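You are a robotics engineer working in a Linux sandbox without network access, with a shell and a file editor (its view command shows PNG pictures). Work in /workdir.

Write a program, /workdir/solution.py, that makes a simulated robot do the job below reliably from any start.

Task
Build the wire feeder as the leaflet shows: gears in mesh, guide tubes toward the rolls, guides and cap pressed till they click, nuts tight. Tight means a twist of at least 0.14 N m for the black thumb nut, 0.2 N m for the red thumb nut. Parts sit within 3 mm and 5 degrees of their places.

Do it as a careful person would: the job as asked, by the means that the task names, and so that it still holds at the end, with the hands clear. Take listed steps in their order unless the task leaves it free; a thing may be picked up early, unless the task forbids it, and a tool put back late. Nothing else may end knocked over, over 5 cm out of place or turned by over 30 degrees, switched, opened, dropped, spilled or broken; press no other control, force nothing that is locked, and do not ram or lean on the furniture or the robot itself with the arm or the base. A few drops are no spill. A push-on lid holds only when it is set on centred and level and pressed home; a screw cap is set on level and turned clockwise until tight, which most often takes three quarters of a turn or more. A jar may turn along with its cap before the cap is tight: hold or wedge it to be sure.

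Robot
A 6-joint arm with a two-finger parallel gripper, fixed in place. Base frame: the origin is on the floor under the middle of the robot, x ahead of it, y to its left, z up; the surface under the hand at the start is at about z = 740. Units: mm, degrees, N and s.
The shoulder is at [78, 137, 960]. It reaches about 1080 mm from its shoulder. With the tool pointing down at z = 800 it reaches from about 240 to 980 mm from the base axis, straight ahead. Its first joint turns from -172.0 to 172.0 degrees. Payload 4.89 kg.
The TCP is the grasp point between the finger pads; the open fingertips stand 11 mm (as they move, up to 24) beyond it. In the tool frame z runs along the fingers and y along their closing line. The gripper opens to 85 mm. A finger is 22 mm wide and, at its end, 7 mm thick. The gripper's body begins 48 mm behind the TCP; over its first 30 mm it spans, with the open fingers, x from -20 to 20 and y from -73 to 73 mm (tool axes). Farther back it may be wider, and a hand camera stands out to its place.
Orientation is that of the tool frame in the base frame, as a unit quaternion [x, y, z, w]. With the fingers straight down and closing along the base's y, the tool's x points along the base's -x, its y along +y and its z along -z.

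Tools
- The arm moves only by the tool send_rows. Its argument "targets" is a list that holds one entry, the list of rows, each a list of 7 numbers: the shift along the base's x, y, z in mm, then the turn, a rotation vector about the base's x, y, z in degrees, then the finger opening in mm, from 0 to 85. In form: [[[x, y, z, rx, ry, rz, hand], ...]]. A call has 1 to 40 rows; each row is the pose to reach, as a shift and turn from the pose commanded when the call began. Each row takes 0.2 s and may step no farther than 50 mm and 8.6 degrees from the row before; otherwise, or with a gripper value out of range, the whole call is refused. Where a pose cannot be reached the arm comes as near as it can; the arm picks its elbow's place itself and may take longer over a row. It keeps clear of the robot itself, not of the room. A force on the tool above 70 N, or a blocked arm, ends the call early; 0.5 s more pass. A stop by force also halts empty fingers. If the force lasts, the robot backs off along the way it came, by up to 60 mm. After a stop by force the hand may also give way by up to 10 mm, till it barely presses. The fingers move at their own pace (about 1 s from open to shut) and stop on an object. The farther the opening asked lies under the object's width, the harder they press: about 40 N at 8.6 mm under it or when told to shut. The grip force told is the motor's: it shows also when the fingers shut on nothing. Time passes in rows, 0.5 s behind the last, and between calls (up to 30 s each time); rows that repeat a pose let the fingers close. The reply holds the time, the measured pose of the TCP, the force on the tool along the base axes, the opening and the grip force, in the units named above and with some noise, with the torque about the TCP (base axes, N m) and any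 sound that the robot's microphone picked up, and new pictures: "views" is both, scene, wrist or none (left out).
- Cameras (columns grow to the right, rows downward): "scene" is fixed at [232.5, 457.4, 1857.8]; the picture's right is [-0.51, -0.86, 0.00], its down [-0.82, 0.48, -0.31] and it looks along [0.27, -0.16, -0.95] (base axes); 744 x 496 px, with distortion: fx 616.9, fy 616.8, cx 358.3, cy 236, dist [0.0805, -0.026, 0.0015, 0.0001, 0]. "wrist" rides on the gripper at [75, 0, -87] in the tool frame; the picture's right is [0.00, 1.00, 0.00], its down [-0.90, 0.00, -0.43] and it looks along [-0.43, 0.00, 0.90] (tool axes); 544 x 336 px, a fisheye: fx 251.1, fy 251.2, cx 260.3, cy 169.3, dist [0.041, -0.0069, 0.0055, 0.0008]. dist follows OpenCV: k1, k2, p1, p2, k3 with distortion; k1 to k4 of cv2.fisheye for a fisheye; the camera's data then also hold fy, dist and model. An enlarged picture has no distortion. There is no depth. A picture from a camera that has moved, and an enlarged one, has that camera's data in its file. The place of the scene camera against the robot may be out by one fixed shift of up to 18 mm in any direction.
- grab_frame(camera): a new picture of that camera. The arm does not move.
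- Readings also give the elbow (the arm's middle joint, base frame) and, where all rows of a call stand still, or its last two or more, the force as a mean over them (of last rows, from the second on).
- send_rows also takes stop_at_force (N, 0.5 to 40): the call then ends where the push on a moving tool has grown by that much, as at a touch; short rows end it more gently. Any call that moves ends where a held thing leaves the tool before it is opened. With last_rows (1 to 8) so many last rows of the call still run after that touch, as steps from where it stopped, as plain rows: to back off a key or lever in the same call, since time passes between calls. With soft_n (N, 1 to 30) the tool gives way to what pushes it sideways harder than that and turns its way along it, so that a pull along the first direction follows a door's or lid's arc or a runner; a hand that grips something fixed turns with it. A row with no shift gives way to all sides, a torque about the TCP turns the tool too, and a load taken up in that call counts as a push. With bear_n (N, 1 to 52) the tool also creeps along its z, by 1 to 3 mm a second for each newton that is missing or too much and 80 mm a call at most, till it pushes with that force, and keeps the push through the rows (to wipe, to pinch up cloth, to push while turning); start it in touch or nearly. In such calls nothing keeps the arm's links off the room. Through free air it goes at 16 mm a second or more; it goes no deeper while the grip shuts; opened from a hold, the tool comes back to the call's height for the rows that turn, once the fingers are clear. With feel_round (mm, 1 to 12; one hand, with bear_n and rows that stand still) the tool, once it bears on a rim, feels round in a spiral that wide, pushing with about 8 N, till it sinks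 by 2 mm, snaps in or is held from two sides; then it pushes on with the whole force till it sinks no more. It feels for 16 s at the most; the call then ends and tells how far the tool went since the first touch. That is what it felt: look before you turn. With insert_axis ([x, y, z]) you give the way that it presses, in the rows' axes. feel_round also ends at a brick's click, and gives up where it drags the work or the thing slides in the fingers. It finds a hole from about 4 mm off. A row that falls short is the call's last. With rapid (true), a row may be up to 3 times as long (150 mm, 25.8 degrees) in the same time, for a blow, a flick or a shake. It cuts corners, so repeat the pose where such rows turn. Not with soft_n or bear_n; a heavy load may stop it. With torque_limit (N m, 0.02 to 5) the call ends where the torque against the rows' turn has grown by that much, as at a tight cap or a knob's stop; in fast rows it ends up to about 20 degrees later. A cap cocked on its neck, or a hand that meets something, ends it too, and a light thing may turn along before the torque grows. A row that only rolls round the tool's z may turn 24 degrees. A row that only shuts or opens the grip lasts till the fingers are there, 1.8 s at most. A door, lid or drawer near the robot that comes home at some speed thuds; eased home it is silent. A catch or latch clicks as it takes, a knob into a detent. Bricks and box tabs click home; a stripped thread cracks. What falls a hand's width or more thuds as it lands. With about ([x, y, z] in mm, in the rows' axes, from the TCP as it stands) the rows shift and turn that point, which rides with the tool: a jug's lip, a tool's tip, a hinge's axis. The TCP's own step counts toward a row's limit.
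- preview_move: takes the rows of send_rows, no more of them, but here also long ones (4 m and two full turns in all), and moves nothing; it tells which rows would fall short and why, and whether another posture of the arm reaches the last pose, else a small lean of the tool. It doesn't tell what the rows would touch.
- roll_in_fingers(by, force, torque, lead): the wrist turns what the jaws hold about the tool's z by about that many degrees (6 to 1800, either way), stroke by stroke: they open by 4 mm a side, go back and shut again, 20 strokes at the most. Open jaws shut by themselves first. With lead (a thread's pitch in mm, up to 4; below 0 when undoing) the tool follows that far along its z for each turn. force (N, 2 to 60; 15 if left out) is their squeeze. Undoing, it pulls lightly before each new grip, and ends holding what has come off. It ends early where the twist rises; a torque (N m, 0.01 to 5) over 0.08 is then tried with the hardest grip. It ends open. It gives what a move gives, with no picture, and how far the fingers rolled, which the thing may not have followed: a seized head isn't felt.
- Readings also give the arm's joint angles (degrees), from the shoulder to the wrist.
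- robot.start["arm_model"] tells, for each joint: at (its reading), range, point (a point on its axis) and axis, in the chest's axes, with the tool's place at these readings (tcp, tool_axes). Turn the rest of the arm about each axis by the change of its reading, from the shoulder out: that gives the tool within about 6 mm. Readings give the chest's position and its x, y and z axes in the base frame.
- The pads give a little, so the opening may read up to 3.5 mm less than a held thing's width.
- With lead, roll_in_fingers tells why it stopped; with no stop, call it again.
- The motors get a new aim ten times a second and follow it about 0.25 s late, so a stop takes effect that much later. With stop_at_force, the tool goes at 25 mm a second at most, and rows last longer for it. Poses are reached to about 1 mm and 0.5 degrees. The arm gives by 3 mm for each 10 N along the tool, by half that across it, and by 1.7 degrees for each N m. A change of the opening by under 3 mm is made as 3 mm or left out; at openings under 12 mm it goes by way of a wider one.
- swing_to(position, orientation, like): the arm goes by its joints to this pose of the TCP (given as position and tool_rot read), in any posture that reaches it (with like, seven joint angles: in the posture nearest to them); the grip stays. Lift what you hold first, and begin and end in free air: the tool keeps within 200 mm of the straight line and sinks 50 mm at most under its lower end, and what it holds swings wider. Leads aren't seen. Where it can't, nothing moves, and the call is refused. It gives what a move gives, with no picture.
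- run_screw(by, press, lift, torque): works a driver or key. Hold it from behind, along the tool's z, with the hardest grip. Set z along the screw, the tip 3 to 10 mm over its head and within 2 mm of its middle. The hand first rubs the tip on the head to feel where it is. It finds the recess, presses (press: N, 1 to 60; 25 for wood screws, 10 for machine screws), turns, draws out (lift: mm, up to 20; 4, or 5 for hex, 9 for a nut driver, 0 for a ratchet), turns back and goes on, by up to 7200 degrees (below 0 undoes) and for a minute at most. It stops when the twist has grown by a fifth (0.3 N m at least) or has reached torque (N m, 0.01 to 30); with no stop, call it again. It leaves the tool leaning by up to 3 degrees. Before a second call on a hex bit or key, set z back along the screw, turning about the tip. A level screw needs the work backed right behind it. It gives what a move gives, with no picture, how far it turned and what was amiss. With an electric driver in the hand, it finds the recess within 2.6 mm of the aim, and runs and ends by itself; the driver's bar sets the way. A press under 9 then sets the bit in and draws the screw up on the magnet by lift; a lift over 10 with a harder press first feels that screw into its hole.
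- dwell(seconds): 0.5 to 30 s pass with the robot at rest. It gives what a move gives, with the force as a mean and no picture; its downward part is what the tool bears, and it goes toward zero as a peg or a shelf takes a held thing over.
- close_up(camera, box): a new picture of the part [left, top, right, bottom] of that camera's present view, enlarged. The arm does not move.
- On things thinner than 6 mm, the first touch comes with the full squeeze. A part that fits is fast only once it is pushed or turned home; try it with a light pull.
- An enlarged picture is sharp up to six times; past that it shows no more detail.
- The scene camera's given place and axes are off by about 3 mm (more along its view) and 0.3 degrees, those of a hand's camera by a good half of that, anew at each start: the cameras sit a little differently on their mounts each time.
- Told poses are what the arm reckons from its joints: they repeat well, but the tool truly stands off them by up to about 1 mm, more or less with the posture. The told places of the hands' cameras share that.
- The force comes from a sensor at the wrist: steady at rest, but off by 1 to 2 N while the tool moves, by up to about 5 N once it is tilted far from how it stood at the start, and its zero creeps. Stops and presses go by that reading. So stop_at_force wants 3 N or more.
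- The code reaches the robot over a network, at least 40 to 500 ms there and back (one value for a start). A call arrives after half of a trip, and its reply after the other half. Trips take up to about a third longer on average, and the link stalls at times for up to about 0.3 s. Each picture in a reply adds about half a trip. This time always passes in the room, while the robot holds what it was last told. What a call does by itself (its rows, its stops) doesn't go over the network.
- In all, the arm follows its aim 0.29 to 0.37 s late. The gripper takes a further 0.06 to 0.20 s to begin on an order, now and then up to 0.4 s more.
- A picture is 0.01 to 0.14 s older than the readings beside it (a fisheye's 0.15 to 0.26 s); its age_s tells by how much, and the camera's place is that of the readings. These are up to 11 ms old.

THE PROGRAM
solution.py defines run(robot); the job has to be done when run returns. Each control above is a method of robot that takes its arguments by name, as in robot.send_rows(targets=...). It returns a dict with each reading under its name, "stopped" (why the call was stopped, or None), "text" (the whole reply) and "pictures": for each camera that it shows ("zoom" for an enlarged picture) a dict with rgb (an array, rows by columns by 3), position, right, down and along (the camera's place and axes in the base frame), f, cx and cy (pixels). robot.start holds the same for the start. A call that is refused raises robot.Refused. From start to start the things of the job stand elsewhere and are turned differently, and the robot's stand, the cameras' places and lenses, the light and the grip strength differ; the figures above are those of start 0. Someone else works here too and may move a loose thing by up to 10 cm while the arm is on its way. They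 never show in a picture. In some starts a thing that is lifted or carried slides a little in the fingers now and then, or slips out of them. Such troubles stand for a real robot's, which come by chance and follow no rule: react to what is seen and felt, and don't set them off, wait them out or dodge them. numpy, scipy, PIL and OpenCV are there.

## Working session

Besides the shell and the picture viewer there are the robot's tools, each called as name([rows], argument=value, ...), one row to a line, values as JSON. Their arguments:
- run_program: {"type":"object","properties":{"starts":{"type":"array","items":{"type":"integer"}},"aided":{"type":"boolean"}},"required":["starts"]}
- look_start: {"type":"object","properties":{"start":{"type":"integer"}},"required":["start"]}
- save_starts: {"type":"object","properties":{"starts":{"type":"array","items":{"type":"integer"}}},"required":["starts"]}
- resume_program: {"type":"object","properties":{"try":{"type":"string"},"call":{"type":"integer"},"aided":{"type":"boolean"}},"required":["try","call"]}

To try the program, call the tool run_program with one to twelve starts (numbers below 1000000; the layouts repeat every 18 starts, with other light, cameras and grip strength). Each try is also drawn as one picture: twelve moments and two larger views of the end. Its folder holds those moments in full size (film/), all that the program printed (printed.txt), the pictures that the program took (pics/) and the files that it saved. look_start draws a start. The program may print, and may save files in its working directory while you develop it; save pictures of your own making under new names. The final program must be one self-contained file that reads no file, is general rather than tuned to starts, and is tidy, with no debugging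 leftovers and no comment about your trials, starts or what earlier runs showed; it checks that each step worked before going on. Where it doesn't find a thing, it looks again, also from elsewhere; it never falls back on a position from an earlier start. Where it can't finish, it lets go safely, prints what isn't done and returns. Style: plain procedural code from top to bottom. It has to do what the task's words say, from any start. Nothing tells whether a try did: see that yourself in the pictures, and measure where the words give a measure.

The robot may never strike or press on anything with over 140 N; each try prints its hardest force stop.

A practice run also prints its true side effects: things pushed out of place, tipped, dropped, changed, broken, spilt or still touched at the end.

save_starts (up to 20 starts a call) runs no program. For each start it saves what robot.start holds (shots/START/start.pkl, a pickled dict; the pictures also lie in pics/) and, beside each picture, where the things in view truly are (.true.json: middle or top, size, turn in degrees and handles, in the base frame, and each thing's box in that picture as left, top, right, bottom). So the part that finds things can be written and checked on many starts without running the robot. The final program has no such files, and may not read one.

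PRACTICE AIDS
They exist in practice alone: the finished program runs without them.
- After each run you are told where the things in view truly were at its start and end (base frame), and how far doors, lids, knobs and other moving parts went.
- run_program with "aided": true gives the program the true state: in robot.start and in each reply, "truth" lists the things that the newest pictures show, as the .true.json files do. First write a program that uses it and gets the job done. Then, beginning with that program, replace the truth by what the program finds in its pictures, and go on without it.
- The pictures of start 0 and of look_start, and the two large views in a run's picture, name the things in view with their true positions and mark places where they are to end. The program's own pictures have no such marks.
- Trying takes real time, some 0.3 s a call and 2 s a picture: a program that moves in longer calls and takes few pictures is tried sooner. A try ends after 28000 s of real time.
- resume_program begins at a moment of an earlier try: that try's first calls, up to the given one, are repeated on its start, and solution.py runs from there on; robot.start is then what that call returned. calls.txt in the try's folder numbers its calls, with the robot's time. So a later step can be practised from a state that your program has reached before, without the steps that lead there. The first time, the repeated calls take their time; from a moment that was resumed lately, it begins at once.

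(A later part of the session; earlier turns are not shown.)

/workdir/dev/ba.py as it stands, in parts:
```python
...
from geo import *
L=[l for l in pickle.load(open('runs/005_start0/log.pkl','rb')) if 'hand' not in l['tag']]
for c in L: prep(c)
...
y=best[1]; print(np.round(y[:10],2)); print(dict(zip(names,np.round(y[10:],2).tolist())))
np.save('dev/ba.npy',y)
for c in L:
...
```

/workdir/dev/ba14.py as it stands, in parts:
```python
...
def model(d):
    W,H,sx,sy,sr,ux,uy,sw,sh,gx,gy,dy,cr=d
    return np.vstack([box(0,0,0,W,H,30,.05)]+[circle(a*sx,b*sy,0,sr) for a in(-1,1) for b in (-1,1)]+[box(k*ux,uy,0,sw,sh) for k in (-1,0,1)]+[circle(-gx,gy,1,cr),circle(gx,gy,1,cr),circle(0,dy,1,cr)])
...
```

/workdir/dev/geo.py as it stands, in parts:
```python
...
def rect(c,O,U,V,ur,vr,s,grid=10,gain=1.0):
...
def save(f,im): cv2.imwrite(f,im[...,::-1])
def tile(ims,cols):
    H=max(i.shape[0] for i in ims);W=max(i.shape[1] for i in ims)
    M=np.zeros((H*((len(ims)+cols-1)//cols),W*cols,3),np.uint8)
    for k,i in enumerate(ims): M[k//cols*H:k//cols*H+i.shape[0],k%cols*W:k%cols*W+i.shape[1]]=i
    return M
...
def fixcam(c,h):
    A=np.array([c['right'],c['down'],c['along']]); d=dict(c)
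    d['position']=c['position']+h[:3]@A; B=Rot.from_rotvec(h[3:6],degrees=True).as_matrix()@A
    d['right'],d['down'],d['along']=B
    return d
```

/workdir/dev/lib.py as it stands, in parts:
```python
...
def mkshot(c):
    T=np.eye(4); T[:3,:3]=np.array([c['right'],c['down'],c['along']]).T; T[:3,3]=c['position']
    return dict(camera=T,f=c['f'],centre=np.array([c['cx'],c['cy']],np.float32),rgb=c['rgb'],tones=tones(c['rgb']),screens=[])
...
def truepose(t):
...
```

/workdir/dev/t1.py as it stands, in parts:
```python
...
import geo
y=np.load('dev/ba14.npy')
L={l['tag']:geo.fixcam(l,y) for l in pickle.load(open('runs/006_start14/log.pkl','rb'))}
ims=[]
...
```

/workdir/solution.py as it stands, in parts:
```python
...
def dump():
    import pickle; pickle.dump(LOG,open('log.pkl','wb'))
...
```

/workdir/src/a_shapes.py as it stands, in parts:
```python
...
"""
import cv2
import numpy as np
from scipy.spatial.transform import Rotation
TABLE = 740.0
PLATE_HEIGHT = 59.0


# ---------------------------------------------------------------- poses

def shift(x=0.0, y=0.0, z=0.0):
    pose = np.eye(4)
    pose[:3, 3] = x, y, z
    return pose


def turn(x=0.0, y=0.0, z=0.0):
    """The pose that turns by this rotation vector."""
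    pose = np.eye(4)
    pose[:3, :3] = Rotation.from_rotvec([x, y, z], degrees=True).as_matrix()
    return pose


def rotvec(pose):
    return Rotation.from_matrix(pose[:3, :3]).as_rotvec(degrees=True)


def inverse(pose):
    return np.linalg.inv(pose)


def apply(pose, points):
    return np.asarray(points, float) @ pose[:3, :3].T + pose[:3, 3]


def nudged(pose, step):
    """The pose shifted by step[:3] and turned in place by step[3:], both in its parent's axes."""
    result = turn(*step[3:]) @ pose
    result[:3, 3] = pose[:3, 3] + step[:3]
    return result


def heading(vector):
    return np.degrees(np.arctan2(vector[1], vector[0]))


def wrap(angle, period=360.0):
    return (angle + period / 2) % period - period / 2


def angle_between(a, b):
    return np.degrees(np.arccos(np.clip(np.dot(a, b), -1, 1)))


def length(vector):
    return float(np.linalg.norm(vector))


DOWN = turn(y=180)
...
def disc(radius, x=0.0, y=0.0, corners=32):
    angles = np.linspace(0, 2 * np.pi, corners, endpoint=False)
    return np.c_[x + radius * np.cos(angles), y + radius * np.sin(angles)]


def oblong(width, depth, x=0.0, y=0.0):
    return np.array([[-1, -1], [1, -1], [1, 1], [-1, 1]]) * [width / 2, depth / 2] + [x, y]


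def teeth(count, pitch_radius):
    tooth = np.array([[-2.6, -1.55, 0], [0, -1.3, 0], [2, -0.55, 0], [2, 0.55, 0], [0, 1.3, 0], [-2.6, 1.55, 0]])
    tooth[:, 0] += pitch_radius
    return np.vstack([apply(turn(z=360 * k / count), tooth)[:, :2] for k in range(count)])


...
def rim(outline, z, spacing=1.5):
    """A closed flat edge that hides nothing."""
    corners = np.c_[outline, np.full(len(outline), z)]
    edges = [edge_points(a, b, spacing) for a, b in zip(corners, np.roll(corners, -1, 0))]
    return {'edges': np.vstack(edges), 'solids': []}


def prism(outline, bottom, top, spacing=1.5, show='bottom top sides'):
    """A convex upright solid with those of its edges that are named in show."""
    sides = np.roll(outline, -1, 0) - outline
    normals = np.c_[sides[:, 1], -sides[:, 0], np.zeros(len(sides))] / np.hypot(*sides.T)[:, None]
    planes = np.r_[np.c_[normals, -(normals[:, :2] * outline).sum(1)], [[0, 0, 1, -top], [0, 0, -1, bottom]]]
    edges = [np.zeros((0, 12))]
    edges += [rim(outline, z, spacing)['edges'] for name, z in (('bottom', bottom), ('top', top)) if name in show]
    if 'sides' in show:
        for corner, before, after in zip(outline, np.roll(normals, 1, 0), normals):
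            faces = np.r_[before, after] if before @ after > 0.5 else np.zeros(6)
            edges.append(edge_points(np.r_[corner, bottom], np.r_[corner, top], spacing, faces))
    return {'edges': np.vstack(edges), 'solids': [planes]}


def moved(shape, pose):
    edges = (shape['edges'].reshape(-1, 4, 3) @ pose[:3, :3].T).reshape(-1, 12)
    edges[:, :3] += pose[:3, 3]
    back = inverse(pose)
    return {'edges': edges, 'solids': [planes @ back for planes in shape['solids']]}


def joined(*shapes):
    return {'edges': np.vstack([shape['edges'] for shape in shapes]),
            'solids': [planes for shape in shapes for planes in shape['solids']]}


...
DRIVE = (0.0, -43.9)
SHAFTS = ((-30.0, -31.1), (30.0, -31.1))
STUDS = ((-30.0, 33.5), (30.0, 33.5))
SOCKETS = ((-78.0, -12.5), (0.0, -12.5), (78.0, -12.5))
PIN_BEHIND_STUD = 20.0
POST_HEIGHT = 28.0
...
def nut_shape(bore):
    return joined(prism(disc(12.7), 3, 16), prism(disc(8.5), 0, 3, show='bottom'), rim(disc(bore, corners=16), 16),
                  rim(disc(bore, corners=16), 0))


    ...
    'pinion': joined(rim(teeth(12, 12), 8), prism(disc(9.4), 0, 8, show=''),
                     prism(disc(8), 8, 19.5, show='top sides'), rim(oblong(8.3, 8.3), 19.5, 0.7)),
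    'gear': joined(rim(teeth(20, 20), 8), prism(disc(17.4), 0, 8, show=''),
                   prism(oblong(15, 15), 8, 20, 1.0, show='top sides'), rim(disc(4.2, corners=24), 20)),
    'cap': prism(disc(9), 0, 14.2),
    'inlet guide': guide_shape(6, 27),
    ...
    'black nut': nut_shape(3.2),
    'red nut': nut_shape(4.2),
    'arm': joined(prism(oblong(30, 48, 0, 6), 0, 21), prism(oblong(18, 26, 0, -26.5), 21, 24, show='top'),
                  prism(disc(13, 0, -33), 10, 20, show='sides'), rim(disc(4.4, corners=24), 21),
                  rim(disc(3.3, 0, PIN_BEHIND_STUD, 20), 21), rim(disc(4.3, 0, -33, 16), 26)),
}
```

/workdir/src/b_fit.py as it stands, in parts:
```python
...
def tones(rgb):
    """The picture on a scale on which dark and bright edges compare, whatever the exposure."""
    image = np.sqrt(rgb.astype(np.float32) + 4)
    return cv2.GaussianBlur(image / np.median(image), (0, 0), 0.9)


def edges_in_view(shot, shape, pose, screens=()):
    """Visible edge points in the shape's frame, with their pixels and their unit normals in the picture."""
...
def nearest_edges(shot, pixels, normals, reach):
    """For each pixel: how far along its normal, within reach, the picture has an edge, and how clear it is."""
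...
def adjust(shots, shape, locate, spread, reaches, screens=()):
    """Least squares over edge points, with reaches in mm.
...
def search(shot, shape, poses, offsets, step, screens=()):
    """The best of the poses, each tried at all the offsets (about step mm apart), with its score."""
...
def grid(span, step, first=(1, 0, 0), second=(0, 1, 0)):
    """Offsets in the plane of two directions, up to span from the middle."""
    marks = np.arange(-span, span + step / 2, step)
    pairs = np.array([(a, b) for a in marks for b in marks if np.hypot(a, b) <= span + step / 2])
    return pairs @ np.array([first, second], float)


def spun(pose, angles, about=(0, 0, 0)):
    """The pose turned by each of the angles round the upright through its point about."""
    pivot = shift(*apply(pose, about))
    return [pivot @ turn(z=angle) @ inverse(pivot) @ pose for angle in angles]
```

View /workdir/pics/m.png

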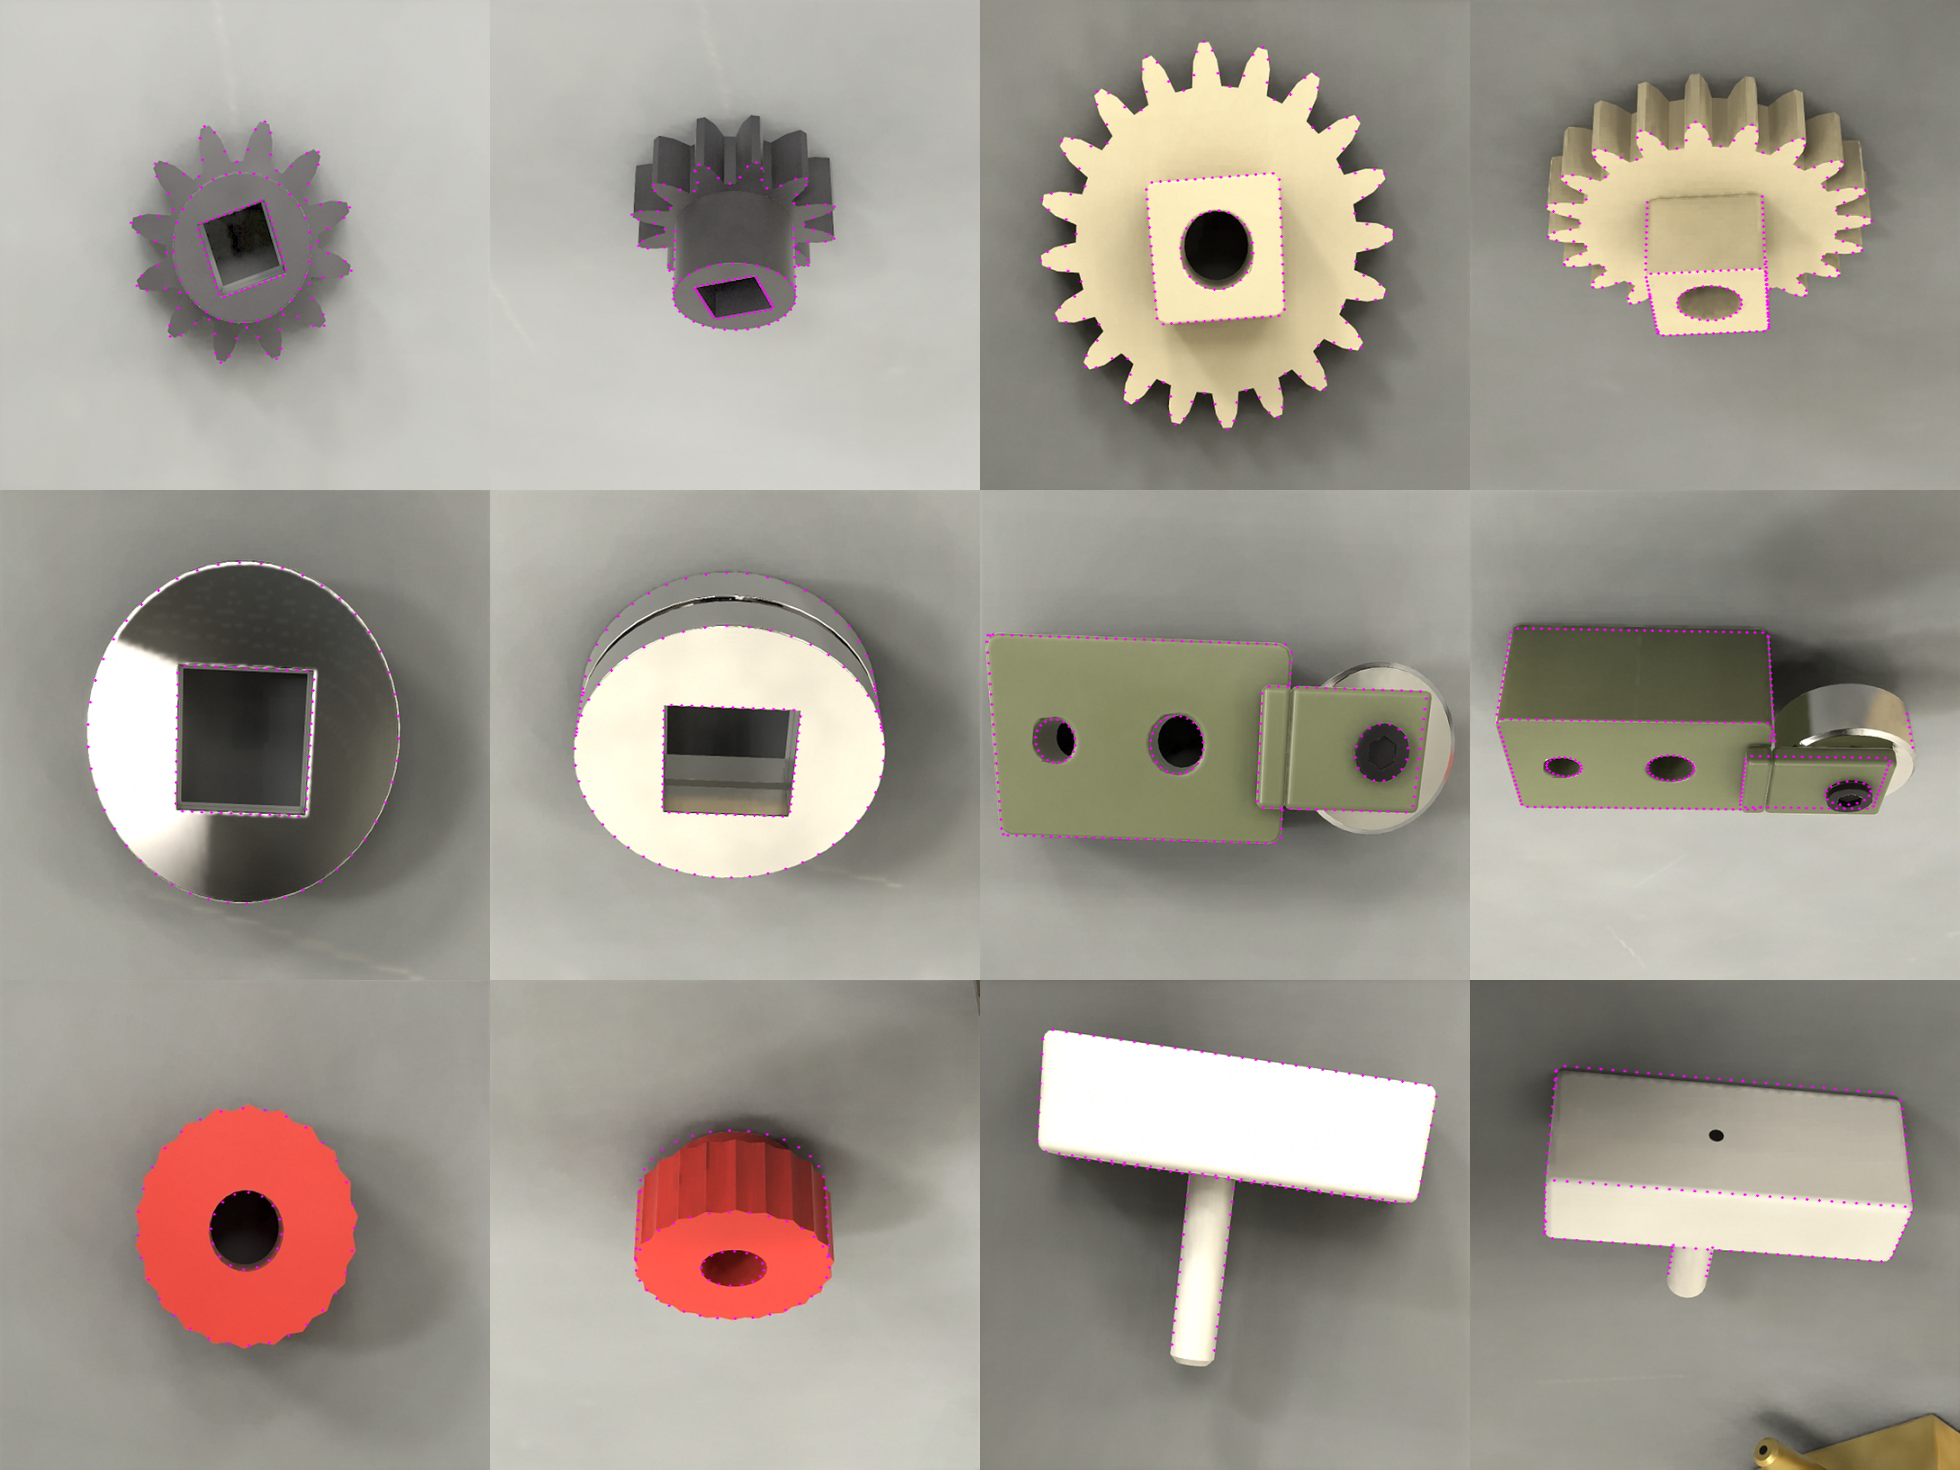

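```bash
cd /workdir; cat > dev/t2.py <<'E'
from lib import *
import geo
y=np.load('dev/ba14.npy')
L={l['tag']:geo.fixcam(l,y) for l in pickle.load(open('runs/006_start14/log.pkl','rb'))}
def refine(shots,poses,build,x,names,spread=[.4,.4,.2,0,0,1]):
    x=np.array(x,float)
    def cost(x):
        sh=build(*x); c=0
        for s,P in zip(shots,poses):
            P,_=fit(s,sh,P,spread,(1,.7,.5))
            pts,px,n=edges_in_view(s,sh,P); sc=s['f']/np.median(apply(inverse(s['camera'])@P,pts)[:,2])
            o,cl=nearest_edges(s,px,n,1.0*sc); c+=np.mean(1-cl/(1+(o/sc/.25)**2))
        return c
    for d in (.8,.4,.4,.2,.2,.1):
        for k in range(len(x)):
            e=np.eye(len(x))[k]*d; x=min([x,x+e,x-e],key=cost)
    print(dict(zip(names.split(),x.round(2).tolist())),round(cost(x),3))
def part(n,build,x,names):
    k,T=truepose(L[n+'_top']['t']); shots=[mkshot(L[n+'_top']),mkshot(L[n+'_side'])]
    P,_=search(shots[0],build(*x),spun(T,[0]),grid(4,.5),.5); P,_=fit(shots[0],build(*x),P,[3,3,0,0,0,5])
    print(n,end=' '); refine(shots,[P,P],build,x,names)
part('green_pressure_arm',lambda w,b,f,h,bw,b0,b1,bh,ry,r0,r1,h1,h2,sh,rr:joined(prism(oblong(w,b+f,0,(b-f)/2),0,h),prism(oblong(bw,b1-b0,0,-(b0+b1)/2),h,bh,show='top'),prism(disc(rr,0,-ry),r0,r1),rim(disc(h1,corners=24),h),rim(disc(h2,0,20,20),h),rim(disc(4.3,0,-ry,16),sh)),[30,30,18,20,18,13.5,39.5,24,33,10,20,4.4,3.3,26,13],'w back front h bw b0 b1 bh ry r0 r1 h1 h2 sh rr')
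for n,b in (('red_thumb_nut',4.2),('black_thumb_nut',3.2)):
    part(n,lambda R,z0,z1,r,b:joined(prism(disc(R),z0,z1),prism(disc(r),0,z0,show='bottom'),rim(disc(b,corners=16),z1)),[12.7,4.5,16,8.5,b],'R z0 z1 r b')
part('yellow_shaft_cap',lambda R,z0,z1,r:joined(prism(disc(R),0,z0),rim(disc(r),z1)),[9,14,15,8],'R z0 z1 r')
part('black_pinion',lambda h,R,H,q:joined(rim(teeth(12,12),h),prism(disc(9.4),0,h,show=''),prism(disc(R),h,H,show='top sides'),rim(oblong(q,q),H,.7)),[8,8,19.5,8.3],'h R H q')
part('cream_gear',lambda h,w,H,q:joined(rim(teeth(20,20),h),prism(disc(17.4),0,h,show=''),prism(oblong(w,w),h,H,1.0),rim(disc(q,corners=24),H)),[8,15,20,4.2],'h w H q')
part('steel_feed_roll',lambda R,H,q:joined(prism(disc(R,corners=48),0,H),rim(oblong(q,q),H,1.2)),[18.5,12,15.8],'R H q')
for n in ('white_inlet_guide','brass_outlet_guide'):
  part(n,lambda w,d,H,z,r:joined(prism(oblong(w,d),0,H),moved(prism(disc(r,corners=16),6,27,show='sides'),shift(z=z)@turn(y=90))),[12,18,44,24,2.75],'w d H z r')
# posts, from the near views
y0=np.load('dev/ba.npy')
for LL,yy in ((L,y),({l['tag']:geo.fixcam(l,y0) for l in pickle.load(open('runs/005_start0/log.pkl','rb')) if 'hand' not in l['tag']},y0)):
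    P=shift(*yy[6:9])@turn(z=yy[9]); shots=[mkshot(c) for t,c in LL.items() if t.startswith(('plate','side','end0'))]
    poses=[fit(s,PLATE,P,[1,1,1,0,0,.2])[0] for s in shots]
    for at,r,h in [(DRIVE,3,(21,27)),(SHAFTS[0],4,(2,20)),(SHAFTS[1],4,(2,20)),(STUDS[0],4,(0,27)),(STUDS[1],4,(0,27)),((-30,53.5),3,(0,9)),((30,53.5),3,(0,9))]:
        sh=prism(disc(r,*at),*h,.5,show='sides')
        x,share=adjust([dict(s,P=p) for s,p in zip(shots,poses)],sh,lambda s,x:(s['camera'],s['P']@shift(x[0],x[1],0)),[2,2],(1.5,1,.7,.5,.5))
        print(np.array(at)+x,round(share,2),end='  ')
    print()
c=geo.fixcam([l for l in pickle.load(open('runs/005_start0/log.pkl','rb')) if l['tag']=='near-40_55'][0],y0); P=shift(*y0[6:9])@turn(z=y0[9])
ims=[geo.rect(c,apply(P,[-78,-12.5,-d]),P[:3,0],-P[:3,1],(-12,12),(-14,14),12,grid=2,gain=2) for d in (0,4.5,8.5)]
save('pics/m.png',tile(ims,3))
E
python3 dev/t2.py
```

```text
green_pressure_arm {'w': 30.2, 'back': 29.4, 'front': 18.1, 'h': 21.6, 'bw': 17.9, 'b0': 13.5, 'b1': 40.2, 'bh': 25.6, 'ry': 33.1, 'r0': 10.9, 'r1': 20.8, 'h1': 4.6, 'h2': 3.5, 'sh': 26.1, 'rr': 13.1} 0.373
red_thumb_nut {'R': 12.8, 'z0': 5.0, 'z1': 16.1, 'r': 8.7, 'b': 4.4} 0.487
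black_thumb_nut {'R': 12.8, 'z0': 3.6, 'z1': 16.0, 'r': 8.5, 'b': 3.2} 0.562
yellow_shaft_cap {'R': 9.0, 'z0': 14.0, 'z1': 15.0, 'r': 8.0} 0.462
black_pinion {'h': 8.1, 'R': 8.0, 'H': 19.5, 'q': 7.9} 0.456
cream_gear {'h': 8.1, 'w': 15.0, 'H': 20.0, 'q': 4.2} 0.246
steel_feed_roll {'R': 18.5, 'H': 12.0, 'q': 15.7} 0.307
white_inlet_guide {'w': 12.2, 'd': 16.9, 'H': 44.0, 'z': 24.0, 'r': 2.85} 0.15
brass_outlet_guide {'w': 12.0, 'd': 17.0, 'H': 43.6, 'z': 23.8, 'r': 2.65} 0.377
[ -0.14 -43.74] 0.7  [-30.84 -31.25] 0.71  [ 29.88 -31.07] 1.0  [-30.08  33.41] 0.84  [29.98 33.25] 0.76  [-30.51  53.87] 0.66  [29.77 53.29] 0.96  
[ -0.15 -44.  ] 0.82  [-30.22 -31.  ] 0.76  [ 29.88 -31.16] 0.91  [-30.09  33.38] 0.64  [29.86 33.58] 0.76  [-30.16  53.55] 0.77  [29.93 53.32] 0.89  
```

View /workdir/pics/m.png

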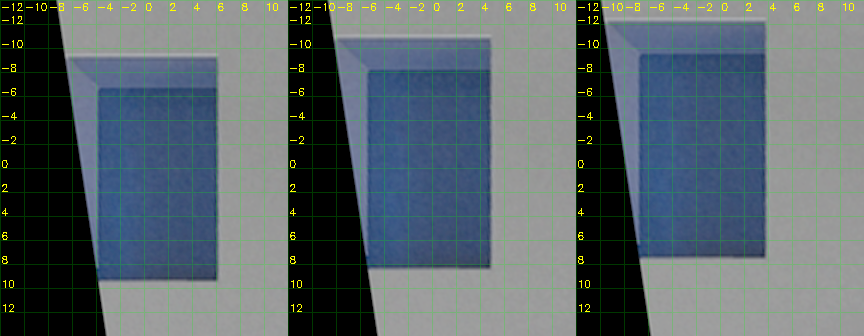

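```bash
cd /workdir; python3 - <<'E'
s=open('src/a_shapes.py').read()
s=s.replace("""    return joined(prism(disc(12.7), 3, 16), prism(disc(8.5), 0, 3, show='bottom'), rim(disc(bore, corners=16), 16),
                  rim(disc(bore, corners=16), 0))""","""    return joined(prism(disc(12.8), 4.5, 16), prism(disc(8.5), 0, 4.5, show='bottom'),
                  rim(disc(bore, corners=24), 16), rim(disc(bore, corners=24), 0))""")
s=s.replace("nut_shape(4.2)","nut_shape(4.3)").replace("'cap': prism(disc(9), 0, 14.2),","'cap': joined(prism(disc(9), 0, 14), rim(disc(8), 15)),")
s=s.replace("""    'arm': joined(prism(oblong(30, 48, 0, 6), 0, 21), prism(oblong(18, 26, 0, -26.5), 21, 24, show='top'),
                  prism(disc(13, 0, -33), 10, 20, show='sides'), rim(disc(4.4, corners=24), 21),
                  rim(disc(3.3, 0, PIN_BEHIND_STUD, 20), 21), rim(disc(4.3, 0, -33, 16), 26)),""","""    'arm': joined(prism(oblong(30, 47.6, 0, 5.7), 0, 21.5), prism(oblong(18, 26.6, 0, -26.8), 21.5, 25.5, show='top'),
                  prism(disc(13, 0, -33), 10.7, 20.7, show='bottom sides'), rim(disc(4.4, corners=24), 21.5),
                  rim(disc(3.4, 0, PIN_BEHIND_STUD, 20), 21.5), rim(disc(4.3, 0, -33, 16), 26.2)),""")
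s=s.replace("rim(oblong(8.3, 8.3), 19.5, 0.7)","rim(oblong(8.1, 8.1), 19.5, 0.7)").replace("STUDS = ((-30.0, 33.5), (30.0, 33.5))","STUDS = ((-30.0, 33.45), (30.0, 33.45))")
s=s.replace("import cv2\n","from types import SimpleNamespace\n\nimport cv2\n")
s=s.replace("PLATE_HEIGHT = 59.0\n","PLATE_HEIGHT = 59.0\n\nrig = SimpleNamespace()\n")
open('src/a_shapes.py','w').write(s)
E
cat > src/c_arm.py <<'E'


# ---------------------------------------------------------------- the arm and what it must keep clear of

def read_arm(model, chest):
    """The lengths of the arm, from its model."""
    points, across = np.array(model['point']) + chest, np.array(model['axis'][1])

    def apart(a, b):
        return length(np.cross(a - b, across))

    tcp = np.array(model['tcp']) + chest
    rig.shoulder = points[0]
    rig.upper_arm, rig.forearm = apart(points[1], points[3]), apart(points[3], points[4])
    rig.side_step = float((points[5] - points[0]) @ across)
    rig.wrist_step = abs((points[6] - points[5]) @ model['axis'][5])
    rig.hand_length = abs((tcp - points[5]) @ model['axis'][6])


def posture(tool):
    """For a tool pose: the reach that is left, the roll of the last joint, and balls that fill the links."""
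    axis = tool[:3, 2]
    wrist = tool[:3, 3] - rig.hand_length * axis - rig.shoulder
    base = np.radians(heading(wrist)) - np.arcsin(min(1, rig.side_step / np.hypot(*wrist[:2])))
    across, up = np.array([-np.sin(base), np.cos(base), 0]), np.array([0, 0, 1.0])
    back = np.cross(across, axis)
    back /= length(back)
    end = wrist + rig.wrist_step * back - rig.side_step * across
    span = length(end)
    roll = np.degrees(np.arctan2(np.cross(back, tool[:3, 0]) @ axis, back @ tool[:3, 0]))
    along = (span ** 2 + rig.upper_arm ** 2 - rig.forearm ** 2) / (2 * span)
    elbow = (along * end + np.sqrt(max(rig.upper_arm ** 2 - along ** 2, 0)) * np.cross(end, across)) / span
    centres = [wrist + 70 * axis, wrist + 10 * axis, wrist - 25 * axis, wrist + rig.wrist_step * back,
               end + 0.5 * rig.side_step * across, end + 1.15 * rig.side_step * across, end - 15 * across]
    centres += [end + k * (elbow - end) for k in np.linspace(0.1, 1, 7)]
    balls = np.c_[np.array(centres) + rig.shoulder, [48] + [60] * 6 + [52] * 6 + [75]]
    folded = min(span - 260, np.hypot(*wrist[:2]) - 240)
    return min(rig.upper_arm + rig.forearm - span, folded), roll, np.degrees(base), balls


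def reachable(tool, spare=8.0, roll_limit=168.0):
    reach, roll, _, _ = posture(tool)
    return reach > spare and abs(roll) < roll_limit


def fingertip(gap):
    """How far the fingertips stand beyond the TCP at this opening."""
    return 24.5 - 57.15 + np.sqrt(57.15 ** 2 - (gap / 2 - 5.2) ** 2)


def lattice(xs, ys, zs, radius):
    return np.array([(x, y, z, radius) for x in xs for y in ys for z in zs])


def hand_balls(gap):
    """Balls that cover the hand, in the tool frame."""
    tip, half = fingertip(gap), gap / 2
    finger = np.vstack([
        lattice(np.linspace(-10, 10, 6), half + np.array([1, 6]), tip - np.array([1, 5, 10, 16, 23, 30]), 1),
        lattice((-6, 0, 6), [half + 11.5], tip - np.array([8, 14, 20, 27, 34]), 1.5),
        lattice((-7, 7), half + np.array([8, 22]), [tip - 46], 8),
        lattice((-10, 10), [half / 2 + 10], [tip / 2 - 50], 10),
        lattice([0], [half / 2 + 40], [tip - 64], 12),
        lattice([0], [half / 4 + 50], [tip - 80], 13)])
    body = np.vstack([lattice([0], (-17, 17), (-68, -88), 25), lattice([0], [0], (-122, -150), 45),
                      [(81, 0, -99, 24), (55, 0, -113, 14), (-42, 0, -94, 21), (-42, 0, -112, 21)]])
    return np.vstack([finger, finger * [1, -1, 1, 1], body])


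def hand_screens(gap):
    """The fingers as solids that hide things from the hand camera, in the tool frame."""
    tip, half = fingertip(gap), gap / 2
    parts = []
    for side in (-1, 1):
        parts += [prism(oblong(22, 7, 0, side * (half + 3.5)), tip - 38, tip, show=''),
                  prism(oblong(16, 7, 0, side * (half + 10)), tip - 38, tip - 6, show=''),
                  prism(oblong(30, 60, 0, side * (half + 30)), tip - 80, tip - 36, show='')]
    return joined(*parts)


def block(pose, x, y, width, depth, bottom, top, rounding=0.0):
    """An obstacle: an upright block in the pose's frame, whose corners are rounded by that radius."""
    middle = pose @ shift(x, y, (bottom + top) / 2)
    return inverse(middle), np.array([width / 2 - rounding, depth / 2 - rounding, (top - bottom) / 2, rounding])


def post(pose, x, y, radius, bottom, top):
    return block(pose, x, y, 2 * radius, 2 * radius, bottom, top, radius)


def clearance(balls, obstacles):
    """The least distance between the balls and the obstacles; below zero where they overlap."""
    if not obstacles:
        return np.inf
    frames, sizes = np.array([o[0] for o in obstacles]), np.array([o[1] for o in obstacles])[:, None]
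    local = np.abs(balls[:, :3] @ frames[:, :3, :3].transpose(0, 2, 1) + frames[:, None, :3, 3]) - sizes[..., :3]
    flat = np.linalg.norm(local[..., :2].clip(0), axis=2) + local[..., :2].max(2).clip(None, 0) - sizes[..., 3]
    apart = np.hypot(flat.clip(0), local[..., 2].clip(0)) + np.maximum(flat, local[..., 2]).clip(None, 0)
    return float((apart - balls[:, 3]).min())


def carried(pose, balls):
    return np.c_[apply(pose, balls[:, :3]), balls[:, 3]]


def part_blocks(kind, pose):
    if kind == 'arm':
        return [block(pose, 0, 6, 30, 48, 0, 21.5), post(pose, 0, -33, 13, 10, 26.5),
                block(pose, 0, -27, 18, 27, 21, 25.5)]
    if 'guide' in kind:
        tube = block(pose, 0, 0, 22, 5.5, 21, 27) if kind == 'centre guide' else block(pose, 17, 0, 22, 5.5, 21, 27)
        return [block(pose, 0, 0, 12, 18, 0, 44), tube]
    if kind == 'gear':
        return [post(pose, 0, 0, 22, 0, 8), block(pose, 0, 0, 15, 15, 8, 20)]
    if kind == 'pinion':
        return [post(pose, 0, 0, 14, 0, 8), post(pose, 0, 0, 8, 8, 19.5)]
    radius, height = {'cap': (9, 15), 'roll': (18.5, 12)}.get(kind, (13, 16))
    return [post(pose, 0, 0, radius, 0, height)]


def obstacles(without=None):
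    """The feeder with all that is on it, the leaflet and the loose parts."""
    found = []
    if rig.plate is not None:
        found += [block(rig.plate, 0, 0, 200, 155, -PLATE_HEIGHT, 0), block(rig.plate, 123, 35, 48, 46, -PLATE_HEIGHT, -5)]
        found += [post(rig.plate, *at, 4.5, 0, POST_HEIGHT) for at in (DRIVE, *SHAFTS, *STUDS)]
        found += [post(rig.plate, x, y + PIN_BEHIND_STUD, 3, 0, 11) for x, y in STUDS]
    if rig.leaflet is not None:
        found += leaflet_blocks(rig.leaflet)
    for part in rig.loose + rig.fitted:
        if part is not without:
            found += part_blocks(part.kind, part.pose)
    return found


def room(tool, balls, things):
    """How far the arm, with these balls round its hand, stays from the things and the table."""
    balls = np.vstack([carried(tool, balls), posture(tool)[3]])
    return min(clearance(balls, things), float((balls[:, 2] - balls[:, 3]).min() - rig.table) + 2.0)


# ---------------------------------------------------------------- moving

def note(reply):
    """Takes over the readings of a reply."""
    rig.reply = reply
    rig.tool = shift(*reply['position'])
    rig.tool[:3, :3] = Rotation.from_quat(reply['tool_rot']).as_matrix()
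    rig.gap = reply['finger_gap']
    return reply


def send(rows, **options):
    return note(rig.robot.send_rows(targets=[[[float(value) for value in row] for row in rows]], **options))


def row_to(pose):
    return [*(pose[:3, 3] - rig.tool[:3, 3]), *rotvec(pose @ inverse(rig.tool)), rig.opening]


def lean_and_spin(tool):
    """An orientation as a lean from straight down and a spin that the last joint can follow without a jump."""
    axis = np.cross([0, 0, -1], tool[:3, 2])
    lean = axis / max(length(axis), 1e-9) * angle_between([0, 0, -1], tool[:3, 2])
    spin = rotvec(turn(*-lean) @ tool @ inverse(DOWN))[2]
    _, roll, base, _ = posture(tool)
    return np.r_[lean[:2], base - roll + wrap(spin - base + roll)]


def between(start, end, step=40.0, angle=7.5):
    """Poses on the straight way from start (left out) to end."""
    a, b = (np.r_[pose[:3, 3], lean_and_spin(pose)] for pose in (start, end))
    count = int(max(1, np.ceil(length(b[:3] - a[:3]) / step), np.ceil(length(b[3:] - a[3:]) / angle)))
    stops = [a + (b - a) * k / count for k in range(1, count + 1)]
    return [shift(*s[:3]) @ turn(s[3], s[4], 0) @ turn(z=s[5]) @ DOWN for s in stops]


def follow(poses, **options):
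    """Moves through the poses; returns the reply of the call that came last."""
    for first in range(0, len(poses), 20):
        reply = send([row_to(pose) for pose in poses[first:first + 20]], **options)
        if reply['stopped']:
            break
    return reply


def glide(goal, step=40.0, rest=1, **options):
    return follow(between(rig.tool, goal, step) + [goal] * rest, **options)


def set_opening(opening):
    rig.opening = float(np.clip(opening, 0, 85))
    return send([[0, 0, 0, 0, 0, 0, rig.opening]] * 2)


# ---------------------------------------------------------------- taking pictures

def camera_pose(picture):
    pose = shift(*picture['position'])
    pose[:3, :3] = Rotation.from_matrix(np.array([picture['right'], picture['down'], picture['along']]).T).as_matrix()
    return pose


def fisheye(points):
    """Pixels in the hand camera's plain view of points in its frame."""
    lens, aside = rig.lens, np.hypot(points[:, 0], points[:, 1]) + 1e-9
    angle = np.arctan2(aside, points[:, 2])
    angle = angle * (1 + sum(k * angle ** (2 * n + 2) for n, k in enumerate(lens['dist'])))
    return points[:, :2] * (angle / aside)[:, None] * [lens['f'], lens['fy']] + [lens['cx'], lens['cy']]


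def snapshot(target, radius):
    """An enlarged picture of all within radius of the target point."""
    middle = apply(inverse(rig.tool @ rig.mount @ rig.mount_error), target)
    right = np.cross([0, 1, 0], middle)
    down = np.cross(middle, right)
    around = [middle + side * radius * axis / length(axis) for axis in (right, down) for side in (-1, 1)]
    pixels = fisheye(np.array(around))
    limit = np.array(rig.lens['rgb'].shape[1::-1])
    box = np.r_[np.clip(pixels.min(0), 0, limit - 40), np.clip(pixels.max(0), 40, limit)]
    picture = rig.robot.close_up(camera='wrist', box=[int(round(value)) for value in box])['pictures']['zoom']
    told = camera_pose(picture)
    tool = told @ inverse(rig.mount)
    return {'rgb': picture['rgb'], 'tones': tones(picture['rgb']), 'f': float(picture['f']),
            'centre': np.array([picture['cx'], picture['cy']], np.float32), 'told': told, 'tool': tool,
            'camera': told @ rig.mount_error, 'screens': moved(hand_screens(rig.gap), tool)['solids']}


def wake(robot):
    rig.robot = robot
    note(robot.start)
    read_arm(robot.start['arm_model'], np.array(robot.start['chest position']))
    rig.opening = 85.0
    rig.lens = robot.start['pictures']['wrist']
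    rig.mount, rig.mount_error = inverse(rig.tool) @ camera_pose(rig.lens), np.eye(4)
    rig.table, rig.plate, rig.leaflet, rig.held = TABLE, None, None, None
    rig.loose, rig.fitted = [], []
E
cat > dev/build.py <<'E'
import glob,sys
src=''.join(open(f).read() for f in sorted(glob.glob('/workdir/src/[a-y]_*.py')))
for f in sys.argv[1:]: src+='\n\n'+open(f).read()
open('/workdir/solution.py','w').write(src)
compile(src,'solution.py','exec')
E
cat > dev/x_survey.py <<'E'
import pickle
def run(robot):
    wake(robot)
    out=[]
    for y in (600,300,0,-300,-600):
        a=heading([560,y])*0.0
        goal=shift(520,y,1090)@turn(y=12)@DOWN
        print(posture(goal)[:3],end=' ')
        r=glide(goal,rest=2); print(r['stopped'],r['joint angles'])
        pic=robot.grab_frame(camera='wrist')
        s=snapshot(apply(rig.tool@rig.mount,[0,0,500]),400)
        s.pop('tones'); s['truth']=pic.get('truth'); s['fish']=pic['pictures']['wrist']; out.append(s)
    T=glide(shift(520,0,1000)@DOWN)
    for k in range(3):
        goal=shift(520+30*k,100*k,1000)@turn(z=20*k)@DOWN
        for j in range(4):
            glide(goal,rest=1); print(k,j,(rig.tool[:3,3]-goal[:3,3]).round(2),rotvec(rig.tool@inverse(goal)).round(2))
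    pickle.dump(out,open('log.pkl','wb'))
E
python3 dev/build.py dev/x_survey.py
```

```text
(no output)
```

run_program(starts=[9], aided=true)

```text
start 9: the program ran to its end; ended at 35 s after 28 calls; force stops 0; side effects: none; picture: runs/007_start9/film.png
truly, at the start (base frame, mm): black pinion middle [853.0, 343.0, 750.0], turned 143.0 degrees; cream gear middle [643.0, 509.0, 750.0], turned -6.0 degrees; steel feed roll middle [507.0, 152.0, 746.0], turned -118.0 degrees; green pressure arm middle [864.0, -138.0, 753.0], turned -85.0 degrees; cream gear middle [577.0, 416.0, 750.0], turned 168.0 degrees; steel feed roll middle [853.0, 199.0, 746.0], turned -110.0 degrees; green pressure arm middle [913.0, 73.0, 753.0], turned -11.0 degrees; black thumb nut middle [639.0, -6.0, 748.0], turned 149.0 degrees; red thumb nut middle [636.0, 127.0, 748.0], turned -57.0 degrees; black thumb nut middle [689.0, -67.0, 748.0], turned 81.0 degrees; red thumb nut middle [733.0, -150.0, 748.0], turned 151.0 degrees; white inlet guide middle [675.0, 579.0, 749.0], turned -133.0 degrees; blue centre guide middle [771.0, 746.0, 749.0], turned -78.0 degrees; brass outlet guide middle [754.0, 638.0, 749.0], turned -138.0 degrees; yellow shaft cap middle [861.0, 575.0, 747.0], turned -137.0 degrees; wire feeder body middle [725.0, 292.0, 783.0], turned -90.0 degrees
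truly, at the end (base frame, mm): black pinion middle [853.0, 343.0, 750.0], turned 143.0 degrees; cream gear middle [643.0, 509.0, 750.0], turned -6.0 degrees; steel feed roll middle [507.0, 152.0, 746.0], turned -118.0 degrees; green pressure arm middle [864.0, -138.0, 753.0], turned -85.0 degrees; cream gear middle [577.0, 416.0, 750.0], turned 168.0 degrees; steel feed roll middle [853.0, 199.0, 746.0], turned -110.0 degrees; green pressure arm middle [913.0, 73.0, 753.0], turned -11.0 degrees; black thumb nut middle [639.0, -6.0, 748.0], turned 149.0 degrees; red thumb nut middle [636.0, 127.0, 748.0], turned -57.0 degrees; black thumb nut middle [689.0, -67.0, 748.0], turned 81.0 degrees; red thumb nut middle [733.0, -150.0, 748.0], turned 151.0 degrees; white inlet guide middle [675.0, 579.0, 749.0], turned -133.0 degrees; blue centre guide middle [771.0, 746.0, 749.0], turned -78.0 degrees; brass outlet guide middle [754.0, 638.0, 749.0], turned -138.0 degrees; yellow shaft cap middle [861.0, 575.0, 747.0], turned -137.0 degrees; wire feeder body middle [725.0, 292.0, 783.0], turned -90.0 degrees
(38.78575230400611, np.float64(39.2067848766171), np.float64(39.82818250628713)) None [39.9, 43.5, 0.0, 35.5, 69.8, 82.4, 39.2]
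(201.74596118207103, np.float64(17.01826149577713), np.float64(17.375800333978674)) None [17.3, 11.8, 0.0, 82.5, 82.9, 86.5, 17.0]
(264.55590538426793, np.float64(-14.895078284530397), np.float64(-15.212579683935807)) None [-15.2, 0.6, 0.0, 95.0, 84.1, 93.1, -14.9]
(205.38713598476716, np.float64(-42.89451247834624), np.float64(-43.52623142285938)) None [-43.6, 11.7, 0.0, 83.2, 86.2, 98.2, -43.0]
(42.17727386592867, np.float64(-58.85176229592007), np.float64(-59.40926507902283)) None [-59.4, 43.2, 0.0, 37.0, 74.0, 100.3, -58.8]
0 0 [ 0.  -0.7 -0.1] [-0.11 -0.11  0.34]
0 1 [ 0.3  0.2 -0.1] [-0.11 -0.11 -0.23]
0 2 [ 0.2 -1.  -0.1] [0.11 0.23 0.23]
0 3 [-0.2  0.6 -0.2] [0.11 0.23 0.23]
1 0 [-0.3  1.3  0.2] [ 0.06 -0.34 -0.55]
1 1 [ 0.1 -0.4  0.5] [-0.15  0.21  0.04]
1 2 [ 0.  -0.4 -0.8] [ 0.08 -0.45  0.04]
1 3 [ 0.2 -0.5  0.3] [-0.15  0.21  0.04]
2 0 [ 0.3  0.9 -0.4] [0.07 0.15 0.13]
2 1 [ 0.  -0.6  0.7] [ 0.18  0.19 -0.01]
2 2 [-0.2 -0.5  0. ] [-0.1  -0.4  -0.01]
2 3 [ 0.1  0.3 -0.2] [ 0.18  0.19 -0.01]
```

```bash
cd /workdir; cat > dev/x2.py <<'E'
def run(robot):
    wake(robot)
    cmd=rig.tool.copy()
    def go(d,n=1,rest=1,**kw):
        nonlocal cmd
        d=np.array(d,float)
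        r=send([[*(d*k/n),85] for k in list(range(1,n+1))+[n]*rest],**kw)
        cmd=nudged(cmd,d)
        return ' '.join('%5.1f'%v for v in rig.tool[:3,3]-cmd[:3,3])+' /'+' '.join('%5.2f'%v for v in rotvec(rig.tool@inverse(cmd)))
    print(go([100,-100,-100,0,0,0],5))
    for name,d,kw in [('zero',[0]*6,{}),('z.02',[0,0,.02,0,0,0],{}),('x.1',[.1,0,0,0,0,0],{}),('y.3',[0,.3,0,0,0,0],{}),('z-1',[0,0,-1,0,0,0],{}),('z5',[0,0,5,0,0,0],{}),('z-5sf',[0,0,-5,0,0,0],dict(stop_at_force=5)),('rz3',[0,0,0,0,0,3],{})]:
        print(name,' | '.join(go(d,**kw) for _ in range(5)))
    print('soft',' | '.join(go([0,0,-1,0,0,0],soft_n=3) for _ in range(4)))
    print(rig.reply['text'])
E
python3 dev/build.py dev/x2.py; python3 - <<'E'
import sys; sys.path.insert(0,'dev')
from lib import *
L=pickle.load(open('runs/007_start9/log.pkl','rb'))
print([(s['f'],s['centre']) for s in L])
save('pics/m.png',tile([cv2.resize(s['rgb'],None,fx=.7,fy=.7,interpolation=cv2.INTER_AREA) for s in L],5))
E
```

```text
[(284.0, array([271.3, 274.7], dtype=float32)), (284.0, array([271.3, 274.7], dtype=float32)), (284.0, array([271.3, 274.7], dtype=float32)), (284.0, array([271.3, 274.7], dtype=float32)), (284.0, array([271.3, 274.7], dtype=float32))]
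```

run_program(starts=[9])

```text
start 9: the program ran to its end; ended at 54 s after 45 calls; force stops 0; side effects: none; picture: runs/008_start9/film.png
truly, at the start (base frame, mm): black pinion middle [853.0, 343.0, 750.0], turned 143.0 degrees; cream gear middle [643.0, 509.0, 750.0], turned -6.0 degrees; steel feed roll middle [507.0, 152.0, 746.0], turned -118.0 degrees; green pressure arm middle [864.0, -138.0, 753.0], turned -85.0 degrees; cream gear middle [577.0, 416.0, 750.0], turned 168.0 degrees; steel feed roll middle [853.0, 199.0, 746.0], turned -110.0 degrees; green pressure arm middle [913.0, 73.0, 753.0], turned -11.0 degrees; black thumb nut middle [639.0, -6.0, 748.0], turned 149.0 degrees; red thumb nut middle [636.0, 127.0, 748.0], turned -57.0 degrees; black thumb nut middle [689.0, -67.0, 748.0], turned 81.0 degrees; red thumb nut middle [733.0, -150.0, 748.0], turned 151.0 degrees; white inlet guide middle [675.0, 579.0, 749.0], turned -133.0 degrees; blue centre guide middle [771.0, 746.0, 749.0], turned -78.0 degrees; brass outlet guide middle [754.0, 638.0, 749.0], turned -138.0 degrees; yellow shaft cap middle [861.0, 575.0, 747.0], turned -137.0 degrees; wire feeder body middle [725.0, 292.0, 783.0], turned -90.0 degrees
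truly, at the end (base frame, mm): black pinion middle [853.0, 343.0, 750.0], turned 143.0 degrees; cream gear middle [643.0, 509.0, 750.0], turned -6.0 degrees; steel feed roll middle [507.0, 152.0, 746.0], turned -118.0 degrees; green pressure arm middle [864.0, -138.0, 753.0], turned -85.0 degrees; cream gear middle [577.0, 416.0, 750.0], turned 168.0 degrees; steel feed roll middle [853.0, 199.0, 746.0], turned -110.0 degrees; green pressure arm middle [913.0, 73.0, 753.0], turned -11.0 degrees; black thumb nut middle [639.0, -6.0, 748.0], turned 149.0 degrees; red thumb nut middle [636.0, 127.0, 748.0], turned -57.0 degrees; black thumb nut middle [689.0, -67.0, 748.0], turned 81.0 degrees; red thumb nut middle [733.0, -150.0, 748.0], turned 151.0 degrees; white inlet guide middle [675.0, 579.0, 749.0], turned -133.0 degrees; blue centre guide middle [771.0, 746.0, 749.0], turned -78.0 degrees; brass outlet guide middle [754.0, 638.0, 749.0], turned -138.0 degrees; yellow shaft cap middle [861.0, 575.0, 747.0], turned -137.0 degrees; wire feeder body middle [725.0, 292.0, 783.0], turned -90.0 degrees
  0.0  -0.3  -0.6 / 0.00  0.00  0.00
zero  -0.2  -0.1  -0.4 / 0.00  0.00  0.00 |  -0.2  -0.1  -0.5 / 0.00  0.00  0.00 |  -0.2  -0.1  -0.5 / 0.00  0.00  0.00 |  -0.2   0.0  -0.5 / 0.00  0.00  0.00 |  -0.2   0.0  -0.5 / 0.00  0.00  0.00
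z.02  -0.2  -0.1  -0.5 / 0.00  0.00  0.00 |  -0.2  -0.1  -0.5 / 0.00  0.00  0.00 |  -0.2  -0.1  -0.6 / 0.00  0.00  0.00 |  -0.2  -0.1  -0.6 / 0.00  0.00  0.00 |  -0.2  -0.1  -0.6 / 0.00  0.00  0.00
x.1  -0.3   0.0  -0.6 / 0.00  0.00  0.00 |  -0.4   0.0  -0.6 / 0.00  0.00  0.00 |  -0.5  -0.1  -0.6 / 0.00  0.00  0.00 |  -0.6  -0.1  -0.5 / 0.00  0.00  0.00 |  -0.7  -0.1  -0.6 / 0.00  0.00  0.00
y.3  -0.7  -0.4  -0.6 / 0.00  0.00  0.00 |  -0.1   0.2  -0.7 / 0.00  0.00  0.00 |  -0.1  -0.2  -0.6 / 0.00  0.00  0.00 |  -0.1  -0.5  -0.6 / 0.00  0.00  0.00 |  -0.1  -0.8  -0.6 / 0.00  0.00  0.00
z-1   0.2  -0.1  -0.3 / 0.00  0.00  0.00 |   0.1  -0.3  -0.1 / 0.00  0.00  0.00 |   0.2  -0.0  -0.2 / 0.00  0.00  0.00 |  -0.0   0.1  -0.2 / 0.00  0.00  0.00 |   0.2   0.1  -0.1 / 0.00  0.00  0.00
z5   0.2   0.1  -0.1 / 0.00  0.00  0.00 |  -0.1  -0.0   0.1 / 0.00  0.00  0.00 |  -0.0   0.1   0.2 / 0.00  0.00  0.00 |  -0.1  -0.0   0.0 / 0.00  0.00  0.00 |  -0.1   0.1   0.1 / 0.00  0.00  0.00
z-5sf  -0.0  -0.1  -0.1 / 0.00  0.00  0.00 |   0.1   0.2  -0.1 / 0.00  0.00  0.00 |  -0.1   0.2  -0.5 / 0.00  0.00  0.00 |  -0.0   0.2  -0.7 / 0.00  0.00  0.00 |  -0.0  -0.0   0.2 / 0.00  0.00  0.00
rz3   0.1   0.3  -0.1 / 0.00  0.00  0.21 |  -0.0   0.3  -0.2 / 0.00  0.00 -0.04 |  -0.0   0.3  -0.1 / 0.00  0.00 -0.05 |  -0.0   0.3  -0.1 / 0.00  0.00  0.17 |   0.1   0.4  -0.1 / 0.00  0.00 -0.05
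soft  -0.0   0.4  -0.5 / 0.00  0.00 -0.05 |   0.1   0.2  -0.5 / 0.00  0.00 -0.05 |  -0.0   0.3  -0.4 / 0.00  0.00 -0.05 |  -0.0   0.5  -0.2 / 0.00  0.00 -0.05
t: 53.4
position: [552.3, 268.0, 966.8]
tool_rot: [-0.13, 0.991, 0.0, 0.0]
contact_force: [-0.4, 0.4, -0.4]
moment: [-0.07, -0.08, 0.01]
finger_gap: 85.1
grip_force: 0.0
joint angles: [14.7, 12.1, 0.0, 103.0, 115.2, 90.0, -0.3]
elbow: [144.8, 28.9, 1375.0]
joints allow a turn about the tool's z of: [170.0, -170.0]
chest position: [0.0, -0.1, 960.0]
chest axes: [[1.0, 0.0, 0.0], [0.0, 1.0, 0.0], [0.0, 0.0, 1.0]]
```

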